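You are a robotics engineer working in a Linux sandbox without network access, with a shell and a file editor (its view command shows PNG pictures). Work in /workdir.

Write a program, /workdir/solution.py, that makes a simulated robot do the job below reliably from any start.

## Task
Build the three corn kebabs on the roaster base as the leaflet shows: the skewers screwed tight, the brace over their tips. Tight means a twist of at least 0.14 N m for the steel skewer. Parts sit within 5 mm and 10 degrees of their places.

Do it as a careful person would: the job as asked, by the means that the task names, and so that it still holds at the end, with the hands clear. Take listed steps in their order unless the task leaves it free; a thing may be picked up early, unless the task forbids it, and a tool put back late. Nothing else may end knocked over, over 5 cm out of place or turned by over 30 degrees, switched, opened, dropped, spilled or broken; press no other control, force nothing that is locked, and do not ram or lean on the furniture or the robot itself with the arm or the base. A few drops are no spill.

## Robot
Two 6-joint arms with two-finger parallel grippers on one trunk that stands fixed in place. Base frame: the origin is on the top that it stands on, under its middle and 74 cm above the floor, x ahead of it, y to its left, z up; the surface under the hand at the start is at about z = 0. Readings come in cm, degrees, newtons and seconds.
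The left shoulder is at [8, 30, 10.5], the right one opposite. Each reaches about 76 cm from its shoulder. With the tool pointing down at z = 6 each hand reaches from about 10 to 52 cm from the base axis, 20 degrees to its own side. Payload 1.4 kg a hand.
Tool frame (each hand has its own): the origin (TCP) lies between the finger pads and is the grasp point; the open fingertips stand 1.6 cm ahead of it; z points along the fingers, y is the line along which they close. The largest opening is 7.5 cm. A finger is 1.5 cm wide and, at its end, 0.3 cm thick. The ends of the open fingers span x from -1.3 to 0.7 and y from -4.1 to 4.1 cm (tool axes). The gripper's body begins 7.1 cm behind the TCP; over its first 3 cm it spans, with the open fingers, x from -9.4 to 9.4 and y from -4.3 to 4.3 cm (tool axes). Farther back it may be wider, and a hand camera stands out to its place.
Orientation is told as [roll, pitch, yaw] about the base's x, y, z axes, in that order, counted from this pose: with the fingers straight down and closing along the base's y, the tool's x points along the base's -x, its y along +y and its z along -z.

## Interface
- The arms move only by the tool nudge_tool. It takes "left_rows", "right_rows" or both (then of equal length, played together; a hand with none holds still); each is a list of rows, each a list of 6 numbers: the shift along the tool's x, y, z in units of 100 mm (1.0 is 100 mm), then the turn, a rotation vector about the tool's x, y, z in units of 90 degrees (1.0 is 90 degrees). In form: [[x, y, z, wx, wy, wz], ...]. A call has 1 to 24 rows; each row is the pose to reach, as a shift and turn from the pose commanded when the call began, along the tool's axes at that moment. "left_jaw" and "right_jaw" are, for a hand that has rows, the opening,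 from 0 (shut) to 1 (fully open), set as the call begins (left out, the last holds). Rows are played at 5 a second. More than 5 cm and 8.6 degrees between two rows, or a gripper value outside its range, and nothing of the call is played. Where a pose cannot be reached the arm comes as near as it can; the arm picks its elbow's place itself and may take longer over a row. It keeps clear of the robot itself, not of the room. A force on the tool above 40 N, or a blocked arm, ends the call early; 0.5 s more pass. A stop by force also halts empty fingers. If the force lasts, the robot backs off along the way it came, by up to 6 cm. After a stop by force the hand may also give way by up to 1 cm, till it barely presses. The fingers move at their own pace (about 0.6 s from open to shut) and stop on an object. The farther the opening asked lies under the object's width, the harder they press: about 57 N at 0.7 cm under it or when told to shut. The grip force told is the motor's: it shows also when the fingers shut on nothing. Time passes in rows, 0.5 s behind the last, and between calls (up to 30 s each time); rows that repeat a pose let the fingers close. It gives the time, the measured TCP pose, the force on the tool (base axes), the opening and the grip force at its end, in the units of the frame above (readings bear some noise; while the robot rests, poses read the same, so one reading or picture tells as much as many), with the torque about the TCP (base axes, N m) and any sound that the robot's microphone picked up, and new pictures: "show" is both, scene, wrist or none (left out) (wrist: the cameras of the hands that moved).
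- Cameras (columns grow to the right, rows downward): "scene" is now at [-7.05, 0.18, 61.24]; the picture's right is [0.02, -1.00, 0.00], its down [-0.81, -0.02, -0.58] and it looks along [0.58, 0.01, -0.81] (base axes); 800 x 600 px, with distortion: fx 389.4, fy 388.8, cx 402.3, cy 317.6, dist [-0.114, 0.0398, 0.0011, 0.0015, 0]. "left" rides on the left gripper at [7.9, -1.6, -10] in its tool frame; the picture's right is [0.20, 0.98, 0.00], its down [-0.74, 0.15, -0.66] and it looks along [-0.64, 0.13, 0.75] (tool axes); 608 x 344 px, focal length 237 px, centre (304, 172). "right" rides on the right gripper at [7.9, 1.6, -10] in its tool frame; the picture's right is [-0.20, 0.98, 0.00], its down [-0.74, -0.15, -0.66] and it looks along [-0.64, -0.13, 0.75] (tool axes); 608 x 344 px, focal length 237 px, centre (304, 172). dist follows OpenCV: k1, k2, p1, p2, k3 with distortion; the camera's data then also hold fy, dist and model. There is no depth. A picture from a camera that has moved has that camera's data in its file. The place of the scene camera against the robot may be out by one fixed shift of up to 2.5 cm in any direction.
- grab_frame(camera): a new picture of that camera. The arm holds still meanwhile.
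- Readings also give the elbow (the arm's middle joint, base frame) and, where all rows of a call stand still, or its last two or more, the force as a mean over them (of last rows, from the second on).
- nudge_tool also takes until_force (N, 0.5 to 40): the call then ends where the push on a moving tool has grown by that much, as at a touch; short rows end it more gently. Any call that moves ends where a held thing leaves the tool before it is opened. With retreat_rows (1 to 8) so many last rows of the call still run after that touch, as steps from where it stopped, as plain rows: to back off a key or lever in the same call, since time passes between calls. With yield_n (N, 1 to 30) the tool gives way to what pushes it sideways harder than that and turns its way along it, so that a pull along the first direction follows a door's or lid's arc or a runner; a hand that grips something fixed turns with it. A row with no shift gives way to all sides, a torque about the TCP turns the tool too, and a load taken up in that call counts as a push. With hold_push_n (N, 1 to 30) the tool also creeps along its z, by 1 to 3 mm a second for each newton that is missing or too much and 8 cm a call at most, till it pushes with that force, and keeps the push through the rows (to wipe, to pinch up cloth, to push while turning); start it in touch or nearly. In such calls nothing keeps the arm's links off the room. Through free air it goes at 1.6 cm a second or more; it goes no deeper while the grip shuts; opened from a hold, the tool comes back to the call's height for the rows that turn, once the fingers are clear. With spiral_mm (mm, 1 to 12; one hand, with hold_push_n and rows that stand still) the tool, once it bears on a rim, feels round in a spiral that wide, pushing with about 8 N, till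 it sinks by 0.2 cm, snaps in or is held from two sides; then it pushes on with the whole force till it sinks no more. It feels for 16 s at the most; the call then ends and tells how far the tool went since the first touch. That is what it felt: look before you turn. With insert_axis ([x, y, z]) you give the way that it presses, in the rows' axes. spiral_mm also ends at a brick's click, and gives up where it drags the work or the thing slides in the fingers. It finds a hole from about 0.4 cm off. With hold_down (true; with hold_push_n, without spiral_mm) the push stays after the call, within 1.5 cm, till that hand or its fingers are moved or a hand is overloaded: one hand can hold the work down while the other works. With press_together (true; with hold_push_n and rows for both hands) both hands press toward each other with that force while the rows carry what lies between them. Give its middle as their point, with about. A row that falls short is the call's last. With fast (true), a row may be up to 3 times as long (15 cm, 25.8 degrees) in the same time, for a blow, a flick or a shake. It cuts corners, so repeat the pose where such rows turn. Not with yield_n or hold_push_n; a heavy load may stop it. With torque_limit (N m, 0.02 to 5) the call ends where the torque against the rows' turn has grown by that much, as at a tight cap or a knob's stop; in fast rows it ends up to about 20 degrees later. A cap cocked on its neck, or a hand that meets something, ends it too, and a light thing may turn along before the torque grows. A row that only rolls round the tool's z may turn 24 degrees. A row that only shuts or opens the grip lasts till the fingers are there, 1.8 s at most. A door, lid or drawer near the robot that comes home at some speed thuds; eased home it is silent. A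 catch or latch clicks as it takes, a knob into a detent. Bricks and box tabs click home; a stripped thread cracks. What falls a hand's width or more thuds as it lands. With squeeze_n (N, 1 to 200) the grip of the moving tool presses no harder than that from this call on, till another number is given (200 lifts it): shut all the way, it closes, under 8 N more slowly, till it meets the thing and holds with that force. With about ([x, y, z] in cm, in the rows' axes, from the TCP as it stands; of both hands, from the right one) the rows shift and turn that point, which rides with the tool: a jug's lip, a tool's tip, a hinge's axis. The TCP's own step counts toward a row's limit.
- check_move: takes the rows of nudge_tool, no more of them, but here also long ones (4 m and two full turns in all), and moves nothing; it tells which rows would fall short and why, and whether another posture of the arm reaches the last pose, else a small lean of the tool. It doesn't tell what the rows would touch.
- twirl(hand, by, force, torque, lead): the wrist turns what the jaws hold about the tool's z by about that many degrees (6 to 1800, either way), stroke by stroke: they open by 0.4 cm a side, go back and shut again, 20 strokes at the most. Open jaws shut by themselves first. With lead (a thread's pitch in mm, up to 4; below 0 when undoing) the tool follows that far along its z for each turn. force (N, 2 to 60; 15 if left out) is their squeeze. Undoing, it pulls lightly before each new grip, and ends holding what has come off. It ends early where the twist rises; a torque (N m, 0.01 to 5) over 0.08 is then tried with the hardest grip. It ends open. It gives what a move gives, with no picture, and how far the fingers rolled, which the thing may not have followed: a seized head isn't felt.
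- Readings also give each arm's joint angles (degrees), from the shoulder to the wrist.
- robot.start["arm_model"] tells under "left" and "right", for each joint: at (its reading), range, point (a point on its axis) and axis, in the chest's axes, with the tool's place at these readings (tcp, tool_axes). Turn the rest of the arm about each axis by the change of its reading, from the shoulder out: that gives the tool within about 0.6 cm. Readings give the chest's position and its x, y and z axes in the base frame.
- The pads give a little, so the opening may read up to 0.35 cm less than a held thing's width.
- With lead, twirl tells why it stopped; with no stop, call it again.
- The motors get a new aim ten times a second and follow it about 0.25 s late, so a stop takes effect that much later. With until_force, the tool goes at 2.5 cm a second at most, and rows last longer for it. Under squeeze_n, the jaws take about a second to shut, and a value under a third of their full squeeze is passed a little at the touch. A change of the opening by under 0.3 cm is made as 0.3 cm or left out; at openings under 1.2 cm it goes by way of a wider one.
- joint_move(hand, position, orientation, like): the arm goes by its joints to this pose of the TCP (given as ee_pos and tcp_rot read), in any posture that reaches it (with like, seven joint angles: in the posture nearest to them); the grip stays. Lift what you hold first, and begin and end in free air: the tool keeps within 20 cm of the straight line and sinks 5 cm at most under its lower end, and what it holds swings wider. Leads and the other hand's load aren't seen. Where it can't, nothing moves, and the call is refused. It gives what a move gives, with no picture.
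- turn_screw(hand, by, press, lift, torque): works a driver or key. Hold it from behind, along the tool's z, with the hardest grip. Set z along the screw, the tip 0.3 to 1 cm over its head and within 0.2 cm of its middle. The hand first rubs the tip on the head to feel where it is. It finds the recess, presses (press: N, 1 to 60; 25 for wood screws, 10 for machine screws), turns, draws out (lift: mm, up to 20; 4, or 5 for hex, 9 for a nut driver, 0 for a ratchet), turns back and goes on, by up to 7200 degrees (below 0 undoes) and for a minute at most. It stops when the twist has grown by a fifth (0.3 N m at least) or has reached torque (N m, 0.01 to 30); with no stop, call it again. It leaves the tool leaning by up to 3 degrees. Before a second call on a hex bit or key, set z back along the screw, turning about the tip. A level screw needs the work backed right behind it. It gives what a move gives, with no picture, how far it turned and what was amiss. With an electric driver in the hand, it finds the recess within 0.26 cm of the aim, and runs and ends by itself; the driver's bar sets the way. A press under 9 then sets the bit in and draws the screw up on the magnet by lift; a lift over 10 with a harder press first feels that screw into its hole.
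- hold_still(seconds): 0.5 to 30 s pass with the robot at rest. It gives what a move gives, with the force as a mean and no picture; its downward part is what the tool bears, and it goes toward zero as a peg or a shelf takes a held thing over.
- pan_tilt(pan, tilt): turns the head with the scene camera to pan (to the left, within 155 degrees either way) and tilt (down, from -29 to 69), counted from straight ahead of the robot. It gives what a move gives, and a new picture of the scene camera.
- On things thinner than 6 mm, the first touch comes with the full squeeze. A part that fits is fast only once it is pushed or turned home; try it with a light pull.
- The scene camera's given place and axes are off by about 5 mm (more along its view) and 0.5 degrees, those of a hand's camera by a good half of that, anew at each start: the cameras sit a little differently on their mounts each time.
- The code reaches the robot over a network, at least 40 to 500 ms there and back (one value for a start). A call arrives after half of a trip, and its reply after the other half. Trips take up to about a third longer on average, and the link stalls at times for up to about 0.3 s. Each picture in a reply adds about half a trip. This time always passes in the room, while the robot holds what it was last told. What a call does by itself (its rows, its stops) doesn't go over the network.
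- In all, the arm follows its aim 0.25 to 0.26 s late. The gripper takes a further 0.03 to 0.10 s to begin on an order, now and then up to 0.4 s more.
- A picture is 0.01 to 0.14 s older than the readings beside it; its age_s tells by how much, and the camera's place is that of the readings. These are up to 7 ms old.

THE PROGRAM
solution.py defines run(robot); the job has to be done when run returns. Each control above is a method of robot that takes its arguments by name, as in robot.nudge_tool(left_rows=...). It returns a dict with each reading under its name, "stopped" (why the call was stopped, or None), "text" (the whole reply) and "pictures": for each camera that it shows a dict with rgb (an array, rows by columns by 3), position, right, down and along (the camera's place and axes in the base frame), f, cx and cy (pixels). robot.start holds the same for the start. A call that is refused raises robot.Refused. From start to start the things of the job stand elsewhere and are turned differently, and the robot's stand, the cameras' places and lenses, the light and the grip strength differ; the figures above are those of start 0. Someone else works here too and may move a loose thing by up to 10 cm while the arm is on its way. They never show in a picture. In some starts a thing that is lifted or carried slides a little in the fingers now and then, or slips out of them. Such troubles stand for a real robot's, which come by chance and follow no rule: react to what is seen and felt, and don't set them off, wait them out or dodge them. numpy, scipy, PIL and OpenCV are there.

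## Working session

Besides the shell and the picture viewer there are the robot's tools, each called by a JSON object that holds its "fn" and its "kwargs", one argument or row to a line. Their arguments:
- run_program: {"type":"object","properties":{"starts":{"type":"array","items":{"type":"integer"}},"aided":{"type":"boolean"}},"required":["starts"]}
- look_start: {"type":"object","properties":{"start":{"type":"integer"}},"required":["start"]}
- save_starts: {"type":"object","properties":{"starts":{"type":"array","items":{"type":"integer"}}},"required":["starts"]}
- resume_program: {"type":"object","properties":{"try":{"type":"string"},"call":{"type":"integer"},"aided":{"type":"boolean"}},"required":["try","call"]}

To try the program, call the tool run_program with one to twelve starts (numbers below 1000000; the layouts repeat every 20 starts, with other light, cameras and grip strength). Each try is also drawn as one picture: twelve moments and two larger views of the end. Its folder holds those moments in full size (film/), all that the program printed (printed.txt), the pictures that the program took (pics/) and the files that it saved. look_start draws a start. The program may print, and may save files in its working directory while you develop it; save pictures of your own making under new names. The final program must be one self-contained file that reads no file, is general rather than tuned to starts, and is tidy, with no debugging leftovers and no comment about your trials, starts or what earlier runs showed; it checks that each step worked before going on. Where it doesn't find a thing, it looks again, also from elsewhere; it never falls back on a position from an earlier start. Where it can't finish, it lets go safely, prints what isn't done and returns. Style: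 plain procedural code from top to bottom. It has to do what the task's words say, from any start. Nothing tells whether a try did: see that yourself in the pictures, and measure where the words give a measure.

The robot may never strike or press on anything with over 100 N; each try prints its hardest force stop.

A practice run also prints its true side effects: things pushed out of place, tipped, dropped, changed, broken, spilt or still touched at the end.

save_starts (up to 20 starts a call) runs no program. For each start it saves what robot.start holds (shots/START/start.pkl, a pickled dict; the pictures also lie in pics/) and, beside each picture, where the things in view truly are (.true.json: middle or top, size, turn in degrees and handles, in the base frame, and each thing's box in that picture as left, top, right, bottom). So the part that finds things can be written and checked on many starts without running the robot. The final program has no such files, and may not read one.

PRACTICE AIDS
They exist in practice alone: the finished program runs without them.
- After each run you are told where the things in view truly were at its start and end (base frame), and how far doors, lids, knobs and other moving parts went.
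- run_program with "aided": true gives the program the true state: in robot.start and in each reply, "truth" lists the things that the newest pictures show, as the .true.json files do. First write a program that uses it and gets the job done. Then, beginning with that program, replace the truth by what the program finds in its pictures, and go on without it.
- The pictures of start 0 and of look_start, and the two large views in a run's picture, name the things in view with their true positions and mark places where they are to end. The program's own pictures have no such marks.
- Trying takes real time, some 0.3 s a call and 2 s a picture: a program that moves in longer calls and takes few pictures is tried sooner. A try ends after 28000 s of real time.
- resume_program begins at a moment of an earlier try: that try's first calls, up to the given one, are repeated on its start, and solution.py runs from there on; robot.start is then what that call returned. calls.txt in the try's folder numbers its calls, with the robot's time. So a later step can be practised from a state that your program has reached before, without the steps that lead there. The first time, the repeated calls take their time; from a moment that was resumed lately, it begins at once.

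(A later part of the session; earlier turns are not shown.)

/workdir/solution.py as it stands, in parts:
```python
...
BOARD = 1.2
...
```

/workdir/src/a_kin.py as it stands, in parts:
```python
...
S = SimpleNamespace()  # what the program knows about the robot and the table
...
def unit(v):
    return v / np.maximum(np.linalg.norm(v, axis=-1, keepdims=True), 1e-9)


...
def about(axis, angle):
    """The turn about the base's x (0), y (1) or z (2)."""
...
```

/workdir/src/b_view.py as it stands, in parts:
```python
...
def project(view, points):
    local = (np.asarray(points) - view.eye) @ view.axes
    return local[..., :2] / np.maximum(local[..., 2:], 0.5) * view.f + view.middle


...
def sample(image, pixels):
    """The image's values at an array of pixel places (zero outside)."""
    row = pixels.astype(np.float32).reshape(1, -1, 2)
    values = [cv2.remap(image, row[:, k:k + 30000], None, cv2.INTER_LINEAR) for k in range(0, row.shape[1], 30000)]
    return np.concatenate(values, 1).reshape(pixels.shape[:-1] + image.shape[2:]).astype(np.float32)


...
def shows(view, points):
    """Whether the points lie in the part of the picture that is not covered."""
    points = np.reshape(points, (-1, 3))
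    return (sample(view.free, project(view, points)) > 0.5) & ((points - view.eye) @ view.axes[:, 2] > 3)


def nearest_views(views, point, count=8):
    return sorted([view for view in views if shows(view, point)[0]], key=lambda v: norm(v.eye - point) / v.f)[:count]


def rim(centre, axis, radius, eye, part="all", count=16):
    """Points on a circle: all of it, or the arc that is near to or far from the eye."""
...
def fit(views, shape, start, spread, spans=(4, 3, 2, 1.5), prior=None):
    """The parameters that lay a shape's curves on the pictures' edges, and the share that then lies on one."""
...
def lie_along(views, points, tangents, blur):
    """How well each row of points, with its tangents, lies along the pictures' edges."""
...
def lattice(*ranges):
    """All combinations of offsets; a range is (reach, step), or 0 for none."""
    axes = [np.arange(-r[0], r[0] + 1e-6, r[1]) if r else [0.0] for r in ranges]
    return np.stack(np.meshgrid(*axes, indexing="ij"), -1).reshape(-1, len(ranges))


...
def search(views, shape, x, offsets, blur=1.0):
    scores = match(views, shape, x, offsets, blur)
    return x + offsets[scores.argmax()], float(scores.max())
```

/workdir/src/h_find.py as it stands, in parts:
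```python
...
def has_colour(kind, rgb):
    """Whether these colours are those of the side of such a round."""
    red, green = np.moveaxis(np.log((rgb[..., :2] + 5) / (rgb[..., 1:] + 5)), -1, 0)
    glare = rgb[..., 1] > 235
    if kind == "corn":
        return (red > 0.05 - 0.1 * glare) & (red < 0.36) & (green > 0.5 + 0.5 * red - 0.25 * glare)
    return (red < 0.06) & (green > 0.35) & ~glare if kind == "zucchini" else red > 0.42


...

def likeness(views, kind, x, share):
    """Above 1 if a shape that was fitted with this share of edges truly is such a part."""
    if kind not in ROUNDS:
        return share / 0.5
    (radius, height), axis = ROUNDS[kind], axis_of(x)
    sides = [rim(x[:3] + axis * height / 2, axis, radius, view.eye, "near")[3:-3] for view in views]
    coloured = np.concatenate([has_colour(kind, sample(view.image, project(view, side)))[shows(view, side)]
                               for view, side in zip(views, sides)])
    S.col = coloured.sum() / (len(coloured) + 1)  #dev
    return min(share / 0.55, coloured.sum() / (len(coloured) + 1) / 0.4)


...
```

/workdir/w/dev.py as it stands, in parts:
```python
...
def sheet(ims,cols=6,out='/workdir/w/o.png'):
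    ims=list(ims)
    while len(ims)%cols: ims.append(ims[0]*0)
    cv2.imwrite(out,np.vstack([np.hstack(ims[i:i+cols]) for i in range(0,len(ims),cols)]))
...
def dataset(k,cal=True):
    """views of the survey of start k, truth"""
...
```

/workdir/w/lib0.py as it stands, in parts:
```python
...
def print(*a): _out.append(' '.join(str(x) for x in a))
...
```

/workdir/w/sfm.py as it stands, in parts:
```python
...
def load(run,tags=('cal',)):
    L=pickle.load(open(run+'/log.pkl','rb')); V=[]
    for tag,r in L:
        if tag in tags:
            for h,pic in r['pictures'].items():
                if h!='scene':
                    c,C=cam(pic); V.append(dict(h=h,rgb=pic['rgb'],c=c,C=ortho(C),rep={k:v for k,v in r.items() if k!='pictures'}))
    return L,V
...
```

View /workdir/w/o.png

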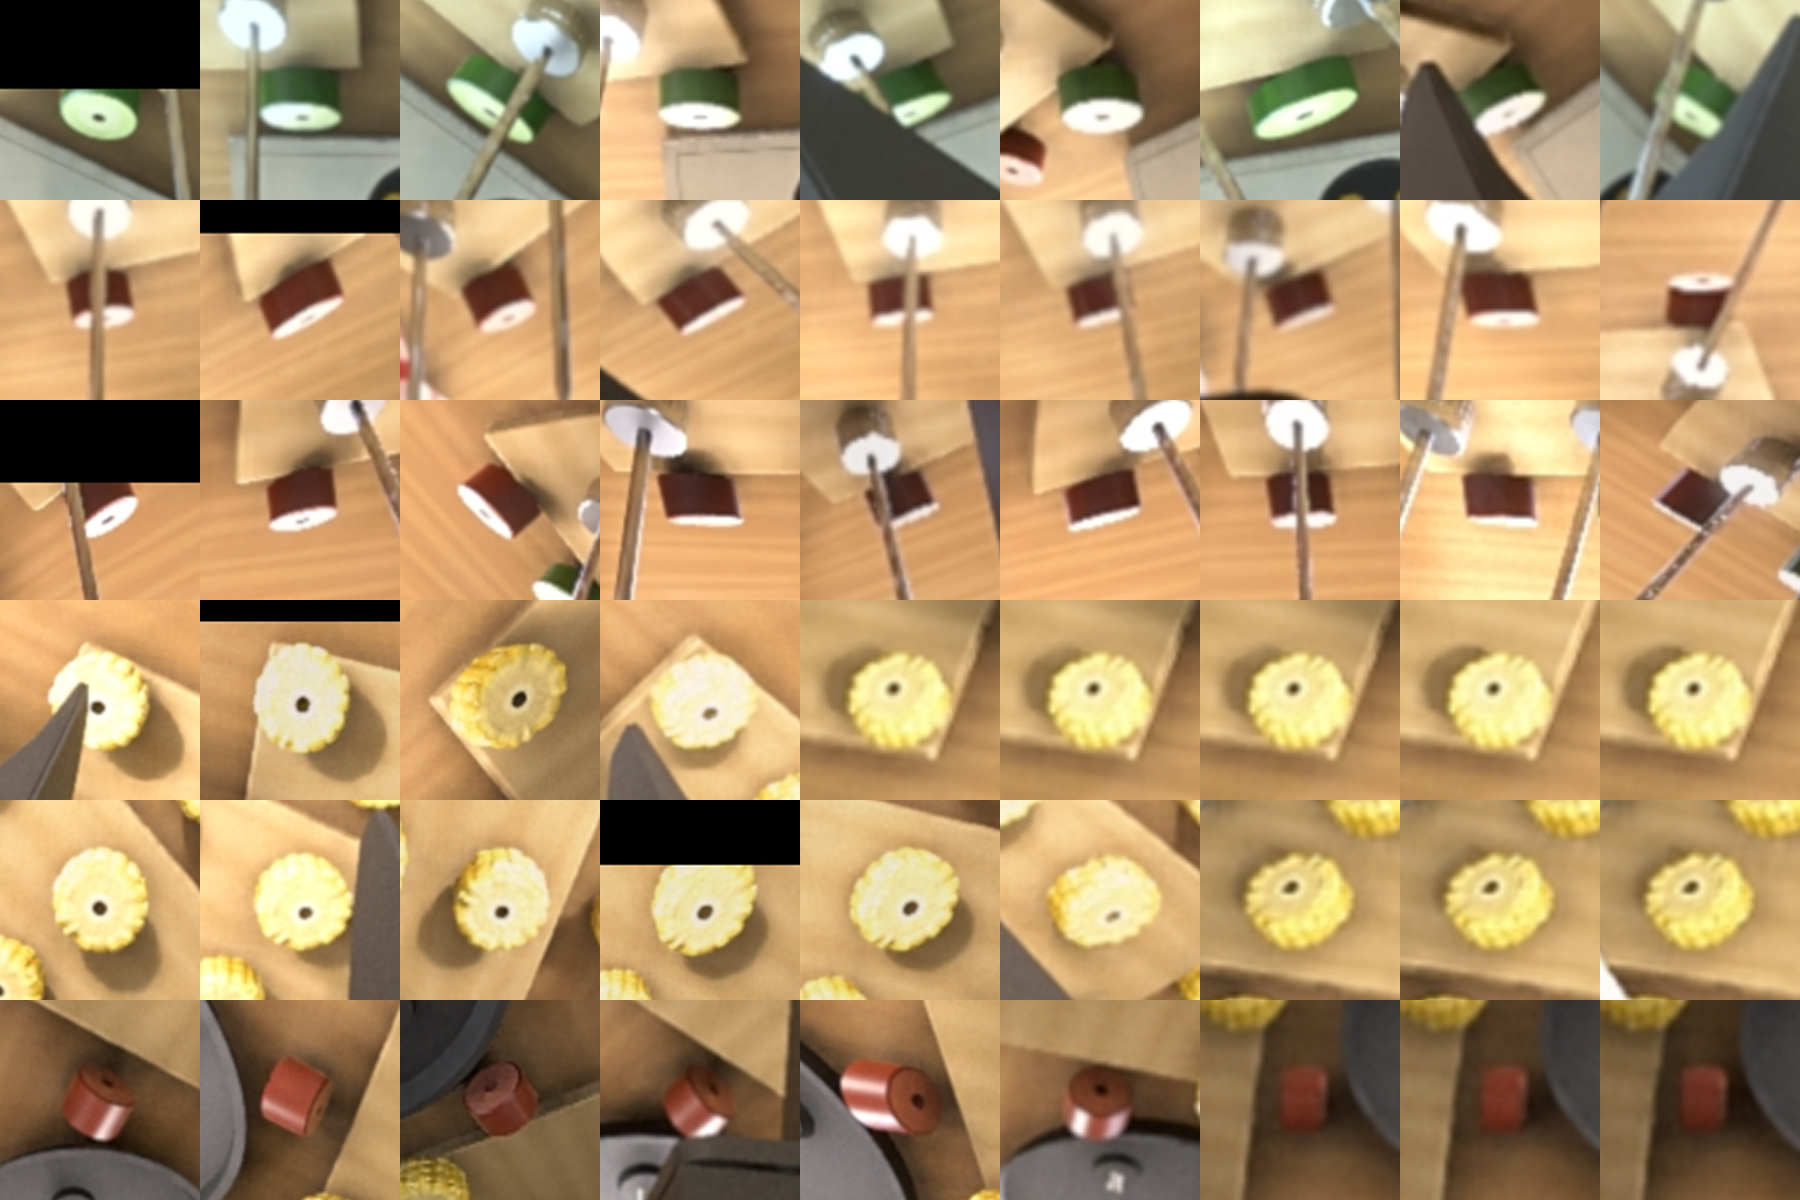

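```bash
cd /workdir && cat > w/t10.py <<'E'
import numpy as np
np.set_printoptions(precision=2,suppress=True,linewidth=200)
D=np.load('w/cal/lag.npy')
for j in range(6):
    m=abs(D[:,8+j])>3;s=np.sign(D[m,8+j]);e=D[m,2+j];ld=D[m,20+j]
    A=np.c_[np.ones(m.sum()),s,ld,s*abs(ld),D[m,14+j]];w=np.linalg.lstsq(A,e,rcond=None)[0]
    per=[np.linalg.lstsq(A[g],e[g],rcond=None)[0] for k in np.unique(D[:,0]) for h in (0,1) for g in [(D[m,0]==k)&(D[m,1]==h)]]
    res=np.concatenate([A[g]@np.linalg.lstsq(A[g],e[g],rcond=None)[0]-e[g] for k in np.unique(D[:,0]) for h in (0,1) for g in [(D[m,0]==k)&(D[m,1]==h)]])
    print(j,m.sum(),'sd',e.std().round(2),w,'res',(A@w-e).std().round(2),'per-arm res',res.std().round(2),np.std(per,0),'load',ld.min().round(1),ld.max().round(1),'s*e pct',np.percentile(s*e,[5,25,50,75,95]))
E
python3 w/t10.py; grep -h "#" runs/00[6789]*/out.txt | head -50
```

```text
0 494 sd 0.25 [-0.01  0.15  0.    0.    0.05] res 0.16 per-arm res 0.14 [0.05 0.08 0.   0.   0.1 ] load 0.0 0.0 s*e pct [-0.06  0.09  0.19  0.29  0.48]
1 564 sd 0.34 [ 0.12  0.1  -0.03  0.02  0.11] res 0.21 per-arm res 0.17 [0.32 0.46 0.05 0.06 0.1 ] load 3.5 7.9 s*e pct [-0.1   0.13  0.28  0.39  0.67]
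2 608 sd 0.39 [ 0.14  0.68 -0.03 -0.1   0.11] res 0.3 per-arm res 0.24 [1.37 1.83 0.26 0.35 0.11] load 4.7 5.9 s*e pct [-0.27  0.08  0.24  0.41  0.75]
3 521 sd 0.34 [-0.04  0.18  0.05 -0.06  0.2 ] res 0.22 per-arm res 0.17 [0.14 0.17 0.23 0.27 0.25] load -0.4 0.9 s*e pct [-0.14  0.09  0.24  0.39  0.64]
4 342 sd 0.28 [ 0.01  0.14 14.97 15.1   0.14] res 0.13 per-arm res 0.09 [ 0.05  0.13 36.59 37.26  0.16] load -0.2 0.2 s*e pct [0.02 0.14 0.24 0.35 0.46]
5 456 sd 0.31 [0.02 0.12 0.   0.   0.08] res 0.19 per-arm res 0.16 [0.06 0.12 0.   0.   0.07] load 0.0 0.0 s*e pct [-0.11  0.1   0.26  0.37  0.56]
  #1 t1 nudge_tool r [30.43, -29.6, 15.53] F[-1.8, 0.4, -1.1] T[-0.02, -0.04, 0.0] w7.49 g0 
  #2 t4 nudge_tool r [27.26, -18.04, 17.98] F[1.5, -0.4, 0.3] T[-0.03, 0.03, 0.05] w7.49 g0 
  #3 t6 nudge_tool r [27.52, -7.11, 10.07] F[-2.1, -2.9, -0.9] T[-0.01, 0.0, -0.01] w7.49 g0 
  #5 t8 nudge_tool r [29.98, -4.96, 13.16] F[-2.6, -2.6, -1.1] T[-0.01, -0.02, -0.03] w7.49 g0 
  #7 t11 nudge_tool r [30.27, -20.58, 11.87] F[2.4, 0.9, 0.6] T[-0.02, 0.04, 0.01] w7.49 g0 
  #9 t14 nudge_tool r [35.04, -19.31, 10.77] F[-3.1, -1.7, -1.3] T[0.01, -0.02, 0.02] w7.49 g0 
  #11 t16 nudge_tool r [37.8, -18.49, 10.79] F[-1.6, 0.0, -0.2] T[0.02, -0.01, 0.01] w3.00 g0 
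  #12 t17 nudge_tool r [37.89, -18.57, 10.83] F[-0.3, -0.6, 0.1] T[0.02, 0.0, -0.02] w3.00 g0 
  #14 t18 nudge_tool r [38.01, -18.69, 10.82] F[-0.8, -0.8, -0.4] T[0.02, -0.02, -0.01] w3.00 g0 
  #15 t22 nudge_tool r [38.05, -18.69, 10.79] F[-0.1, 0.3, -0.5] T[-0.01, 0.04, -0.01] w0.43 g30 
  #17 t24 nudge_tool r [38.17, -18.76, 13.66] F[-2.2, -0.2, -1.9] T[0.01, -0.05, 0.0] w0.43 g30 
  #19 t27 nudge_tool r [29.55, -5.18, 13.77] F[-2.1, -2.1, -2.4] T[-0.01, -0.06, 0.04] w0.43 g30 
  #20 t29 nudge_tool r [29.61, -5.13, 12.47] F[3.0, 2.1, 1.3] T[0.0, -0.02, 0.0] w0.43 g29 
  #21 t30 nudge_tool r [29.53, -5.08, 12.36] F[1.2, 0.4, -0.4] T[-0.01, -0.04, 0.02] w0.43 g30 
  #22 t31 nudge_tool r [29.53, -5.08, 12.33] F[-1.0, -1.0, -1.2] T[0.0, 0.0, 0.0] w0.43 g29 
  #23 t32 nudge_tool r [29.59, -4.92, 12.33] F[1.2, 1.5, 0.3] T[0.0, -0.02, 0.02] w0.43 g30 
  #24 t33 nudge_tool r [29.46, -5.0, 12.36] F[2.5, 2.2, -0.4] T[-0.05, 0.1, 0.04] w0.43 g29 
  #25 t34 nudge_tool r [29.49, -5.11, 12.37] F[2.1, 2.2, 0.1] T[0.01, -0.04, 0.0] w0.43 g30 
  #29 t38 nudge_tool r [29.48, -5.02, 12.35] F[0.3, -0.5, -0.7] T[0.01, -0.02, 0.01] w0.43 g30 
  #30 t39 nudge_tool r [29.63, -4.96, 12.22] F[1.5, 1.6, -0.3] T[-0.02, 0.04, -0.02] w0.43 g30 
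  #31 t40 nudge_tool r [29.59, -4.94, 11.96] F[0.5, 0.8, -2.0] T[0.01, 0.01, -0.03] w0.43 g30 
  #32 t41 nudge_tool r [29.61, -4.94, 11.63] F[0.0, 0.1, -0.9] T[-0.02, 0.02, -0.04] w0.43 g30 
  #33 t42 nudge_tool r [29.61, -4.96, 11.23] F[0.3, 1.6, 0.7] T[0.02, 0.12, -0.02] w0.43 g30 
  #34 t43 nudge_tool r [29.58, -4.92, 11.2] F[0.3, 0.7, 2.6] T[0.05, 0.15, 0.01] w0.43 g30 
  #35 t44 nudge_tool r [29.61, -4.94, 11.21] F[2.0, 2.1, 4.3] T[0.02, 0.13, -0.01] w0.43 g29 
  #36 t46 nudge_tool r [29.6, -4.95, 11.2] F[1.5, 0.8, 3.4] T[-0.04, 0.17, 0.01] w0.43 g30 
  #38 t91 twirl r [29.81, -4.74, 10.85] F[-0.4, 0.3, 0.2] T[-0.05, 0.0, 0.02] w1.12 g0  fingers rolled: 360.0 strokes: 7
  #40 t153 twirl r [29.69, -4.96, 10.09] F[-0.6, -0.3, 0.1] T[0.01, 0.02, 0.0] w1.09 g0  fingers rolled: 360.0 strokes: 9
  #42 t226 twirl r [29.85, -4.76, 9.42] F[0.3, -0.4, -0.1] T[0.01, -0.02, -0.01] w3.10 g0 it turns too hard, or the strokes slip, at about 0.15 N m fingers rolled: 288.0 strokes: 9
  #44 t289 twirl r [29.8, -4.83, 9.16] F[0.3, 0.0, 0.4] T[0.02, 0.01, -0.01] w7.49 g0 the twist at the wrist rose to the torque asked for fingers rolled: 177.0 strokes: 5
  #1 t1 nudge_tool r [30.43, -29.6, 15.53] F[-1.8, 0.4, -1.1] T[-0.02, -0.04, 0.0] w7.49 g0 
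  #2 t4 nudge_tool r [27.26, -18.04, 17.98] F[1.5, -0.4, 0.3] T[-0.03, 0.03, 0.05] w7.49 g0 
  #3 t6 nudge_tool r [27.52, -7.11, 10.07] F[-2.1, -2.9, -0.9] T[-0.01, 0.0, -0.01] w7.49 g0 
  #5 t8 nudge_tool r [29.98, -4.96, 13.16] F[-2.6, -2.6, -1.1] T[-0.01, -0.02, -0.03] w7.49 g0 
  #7 t11 nudge_tool r [30.27, -20.58, 11.87] F[2.4, 0.9, 0.6] T[-0.02, 0.04, 0.01] w7.49 g0 
  #9 t14 nudge_tool r [35.04, -19.31, 10.77] F[-3.1, -1.7, -1.3] T[0.01, -0.02, 0.02] w7.49 g0 
  #11 t16 nudge_tool r [37.8, -18.49, 10.79] F[-1.6, 0.0, -0.2] T[0.02, -0.01, 0.01] w3.00 g0 
  #12 t17 nudge_tool r [37.89, -18.57, 10.83] F[-0.3, -0.6, 0.1] T[0.02, 0.0, -0.02] w3.00 g0 
  #14 t18 nudge_tool r [38.01, -18.69, 10.82] F[-0.8, -0.8, -0.4] T[0.02, -0.02, -0.01] w3.00 g0 
  #15 t22 nudge_tool r [38.05, -18.69, 10.79] F[-0.1, 0.3, -0.5] T[-0.01, 0.04, -0.01] w0.43 g30 
  #17 t24 nudge_tool r [38.17, -18.76, 13.66] F[-2.2, -0.2, -1.9] T[0.01, -0.05, 0.0] w0.43 g30 
  #19 t27 nudge_tool r [29.55, -5.18, 13.77] F[-2.1, -2.1, -2.4] T[-0.01, -0.06, 0.04] w0.43 g30 
  #20 t29 nudge_tool r [29.61, -5.13, 12.47] F[3.0, 2.1, 1.3] T[0.0, -0.02, 0.0] w0.43 g29 
  #21 t30 nudge_tool r [29.53, -5.08, 12.36] F[1.2, 0.4, -0.4] T[-0.01, -0.04, 0.02] w0.43 g30 
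  #22 t31 nudge_tool r [29.53, -5.08, 12.33] F[-1.0, -1.0, -1.2] T[0.0, 0.0, 0.0] w0.43 g29 
  #23 t32 nudge_tool r [29.59, -4.92, 12.33] F[1.2, 1.5, 0.3] T[0.0, -0.02, 0.02] w0.43 g30 
  #24 t33 nudge_tool r [29.46, -5.0, 12.36] F[2.5, 2.2, -0.4] T[-0.05, 0.1, 0.04] w0.43 g29 
  #25 t34 nudge_tool r [29.49, -5.11, 12.37] F[2.1, 2.2, 0.1] T[0.01, -0.04, 0.0] w0.43 g30 
  #29 t38 nudge_tool r [29.48, -5.02, 12.35] F[0.3, -0.5, -0.7] T[0.01, -0.02, 0.01] w0.43 g30 
  #30 t39 nudge_tool r [29.63, -4.96, 12.22] F[1.5, 1.6, -0.3] T[-0.02, 0.04, -0.02] w0.43 g30 
```

```bash
cd /workdir && python3 - <<'E'
s=open('/workdir/src/h_find.py').read()
s=s.replace('''"zucchini" else red > 0.42''','''"zucchini" else red > 0.38''')
s=s.replace('''    sides = [rim(x[:3] + axis * height / 2, axis, radius, view.eye, "near")[3:-3] for view in views]
    coloured = np.concatenate([has_colour(kind, sample(view.image, project(view, side)))[shows(view, side)]
                               for view, side in zip(views, sides)])
    S.col = coloured.sum() / (len(coloured) + 1)  #dev
    return min(share / 0.55, coloured.sum() / (len(coloured) + 1) / 0.4)
''','''    centre = x[:3] + axis * height / 2
    side = coloured(kind, views, [rim(centre, axis, radius, view.eye, "near")[3:-3] for view in views])
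    around = coloured(kind, views, [rim(centre, unit(view.eye - centre), radius + 1.3, view.eye) for view in views])
    S.col = side - around  #dev
    return min(share / 0.55, (side - around) / 0.3)
''')
s=s.replace('''def likeness(''','''def coloured(kind, views, curves):
    """The share of a curve in each picture that has the colour of such a round."""
    hits = np.concatenate([has_colour(kind, sample(view.image, project(view, curve)))[shows(view, curve)]
                           for view, curve in zip(views, curves)])
    return hits.sum() / (len(hits) + 1)


def likeness(''')
s+='''

def find_board(views, side):
    """The middle, yaw and half sides of the cutting board on this side of the base."""
    sizes = np.array([13.0, 12.0])
    corners = np.array([[1, 1], [-1, 1], [-1, -1], [1, -1], [1, 1]])

    def shape(x, view=None):
        points = np.c_[corners * x[3:5], np.zeros(5)] @ about(2, x[2]).T + [x[0], x[1], BOARD]
        return [np.linspace(a, b, 18)[1:-1] for a, b in zip(points, points[1:])]

    middles = lattice((12, 1), (12, 1), 0) + S.base[:3] + [0, 27 * side, 0]
    near, scores = nearest_views(views, middles.mean(0), 10), []
    for yaw in range(-20, 21, 4):
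        curves = shape(np.r_[0, 0, yaw, sizes])
        tangents = np.vstack([np.gradient(curve, axis=0) for curve in curves])
        scores.append(lie_along(near, middles[:, None] + np.vstack(curves), tangents, 4))
    yaw, best = np.unravel_index(np.argmax(scores), np.shape(scores))
    x, _ = search(near, shape, np.r_[middles[best, :2], 4 * yaw - 20, sizes], lattice(*[(1, 0.5)] * 2, (3, 1), *[(1, 0.5)] * 2), 2.5)
    x, share = fit(near, shape, x, [0.5, 0.5, 2, 0.3, 0.3], (6, 4, 3, 2))
    S.share = share  #dev
    return x
'''
open('/workdir/src/h_find.py','w').write(s)
E
cat > w/t10.py <<'E'
exec(open('w/dev.py').read())
ims=[]
for k in map(int,sys.argv[1:]):
    V,T=dataset(k);S.base,P,L=pickle.load(open('w/cal/P%d.pkl'%k,'rb'));t=time.process_time()
    v=V[0];im=v.image[...,::-1].copy();o=[]
    for side in (1,-1):
        x=find_board(V,side);o+=[x,round(S.share,2)]
        pts=np.c_[np.array([[1,1],[-1,1],[-1,-1],[1,-1]])*x[3:5],np.zeros(4)]@about(2,x[2]).T+[x[0],x[1],BOARD]
        cv2.polylines(im,[project(v,pts).round().astype(np.int32)],True,(255,0,0))
    print(k,*o,round(time.process_time()-t,1))
    for p in S.spots[S.spots[:,2]>1.6]: cv2.circle(im,tuple(project(v,p).round().astype(int)),1,(0,255,0),-1)
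    ims.append(im[130:450,60:800])
sheet(ims,2,'w/o%s.png'%sys.argv[1])
E
export OMP_NUM_THREADS=1; (python3 w/t10.py 0 1 2 4 5 6 7 8 > w/a1.txt 2>&1 &) ; python3 w/t10.py 9 10 11 12 13 14 15 16 17 18 19 > w/a2.txt; cat w/a1.txt w/a2.txt
```

```text
0 [33.15 25.6  -0.21 13.38 11.95] 0.75 [ 30.44 -26.55   2.66  12.35  11.9 ] 0.88 1.9
1 [37.07 35.82 -3.52 13.36 11.99] 0.75 [ 36.33 -17.01   3.    12.35  11.89] 0.96 2.0
2 [36.83 29.88  0.09 13.38 11.9 ] 0.89 [ 36.01 -21.54   0.06  12.37  11.91] 0.92 1.8
4 [36.8  34.89  0.04 13.4  11.89] 0.8 [ 39.67 -17.21   0.14  12.34  11.88] 0.89 1.9
5 [37.53 27.34  1.62 13.38 11.95] 0.71 [ 35.98 -26.5   -0.02  12.39  11.9 ] 0.97 1.8
6 [31.93 44.95 -0.01 13.42 11.95] 0.9 [30.98 -6.51  0.03 12.38 11.93] 0.96 2.0
7 [36.74 19.88  0.13 13.36 11.94] 0.82 [ 34.88 -32.1    3.56  12.33  11.9 ] 0.93 1.8
8 [35.75 26.25  0.24 13.39 11.97] 0.79 [ 37.65 -26.05 -10.19  12.31  11.9 ] 0.87 1.8
9 [36.94 30.06  0.03 13.44 11.92] 0.94 [ 34.36 -21.09   1.04  12.39  11.93] 0.88 1.8
10 [37.09 38.89 -3.67 13.4  12.1 ] 0.84 [ 35.41 -12.37   3.69  12.4   11.96] 0.89 1.9
11 [36.84 39.97 -0.09 13.42 11.9 ] 0.77 [ 35.95 -11.5   -0.06  12.37  11.93] 0.88 1.8
12 [36.86 20.05 -0.16 13.41 11.96] 0.88 [ 35.92 -31.44   0.05  12.38  11.91] 0.93 1.9
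13 [36.96 35.01  0.03 13.48 11.96] 0.85 [ 36.45 -17.08   2.14  12.44  11.95] 0.9 1.8
14 [36.84 39.89  0.18 13.39 11.91] 0.76 [ 36.02 -11.5    0.07  12.33  11.89] 0.98 1.9
15 [36.67 19.76  0.08 13.36 11.95] 0.61 [ 35.99 -31.75   0.27  12.31  11.89] 0.95 1.8
16 [38.26 36.04 -1.75 13.42 11.94] 0.76 [ 35.18 -15.84  -0.46  12.37  11.9 ] 0.93 1.8
17 [31.9  29.94  0.18 13.41 12.  ] 0.82 [ 32.5  -20.9    1.08  12.35  11.9 ] 0.91 1.8
18 [31.84 34.76 -0.   13.39 11.91] 0.77 [ 30.96 -16.65   0.07  12.38  11.9 ] 0.95 2.0
19 [31.81 34.88  0.08 13.4  11.96] 0.8 [ 30.44 -15.51  -0.1   12.37  11.9 ] 0.98 2.0
```

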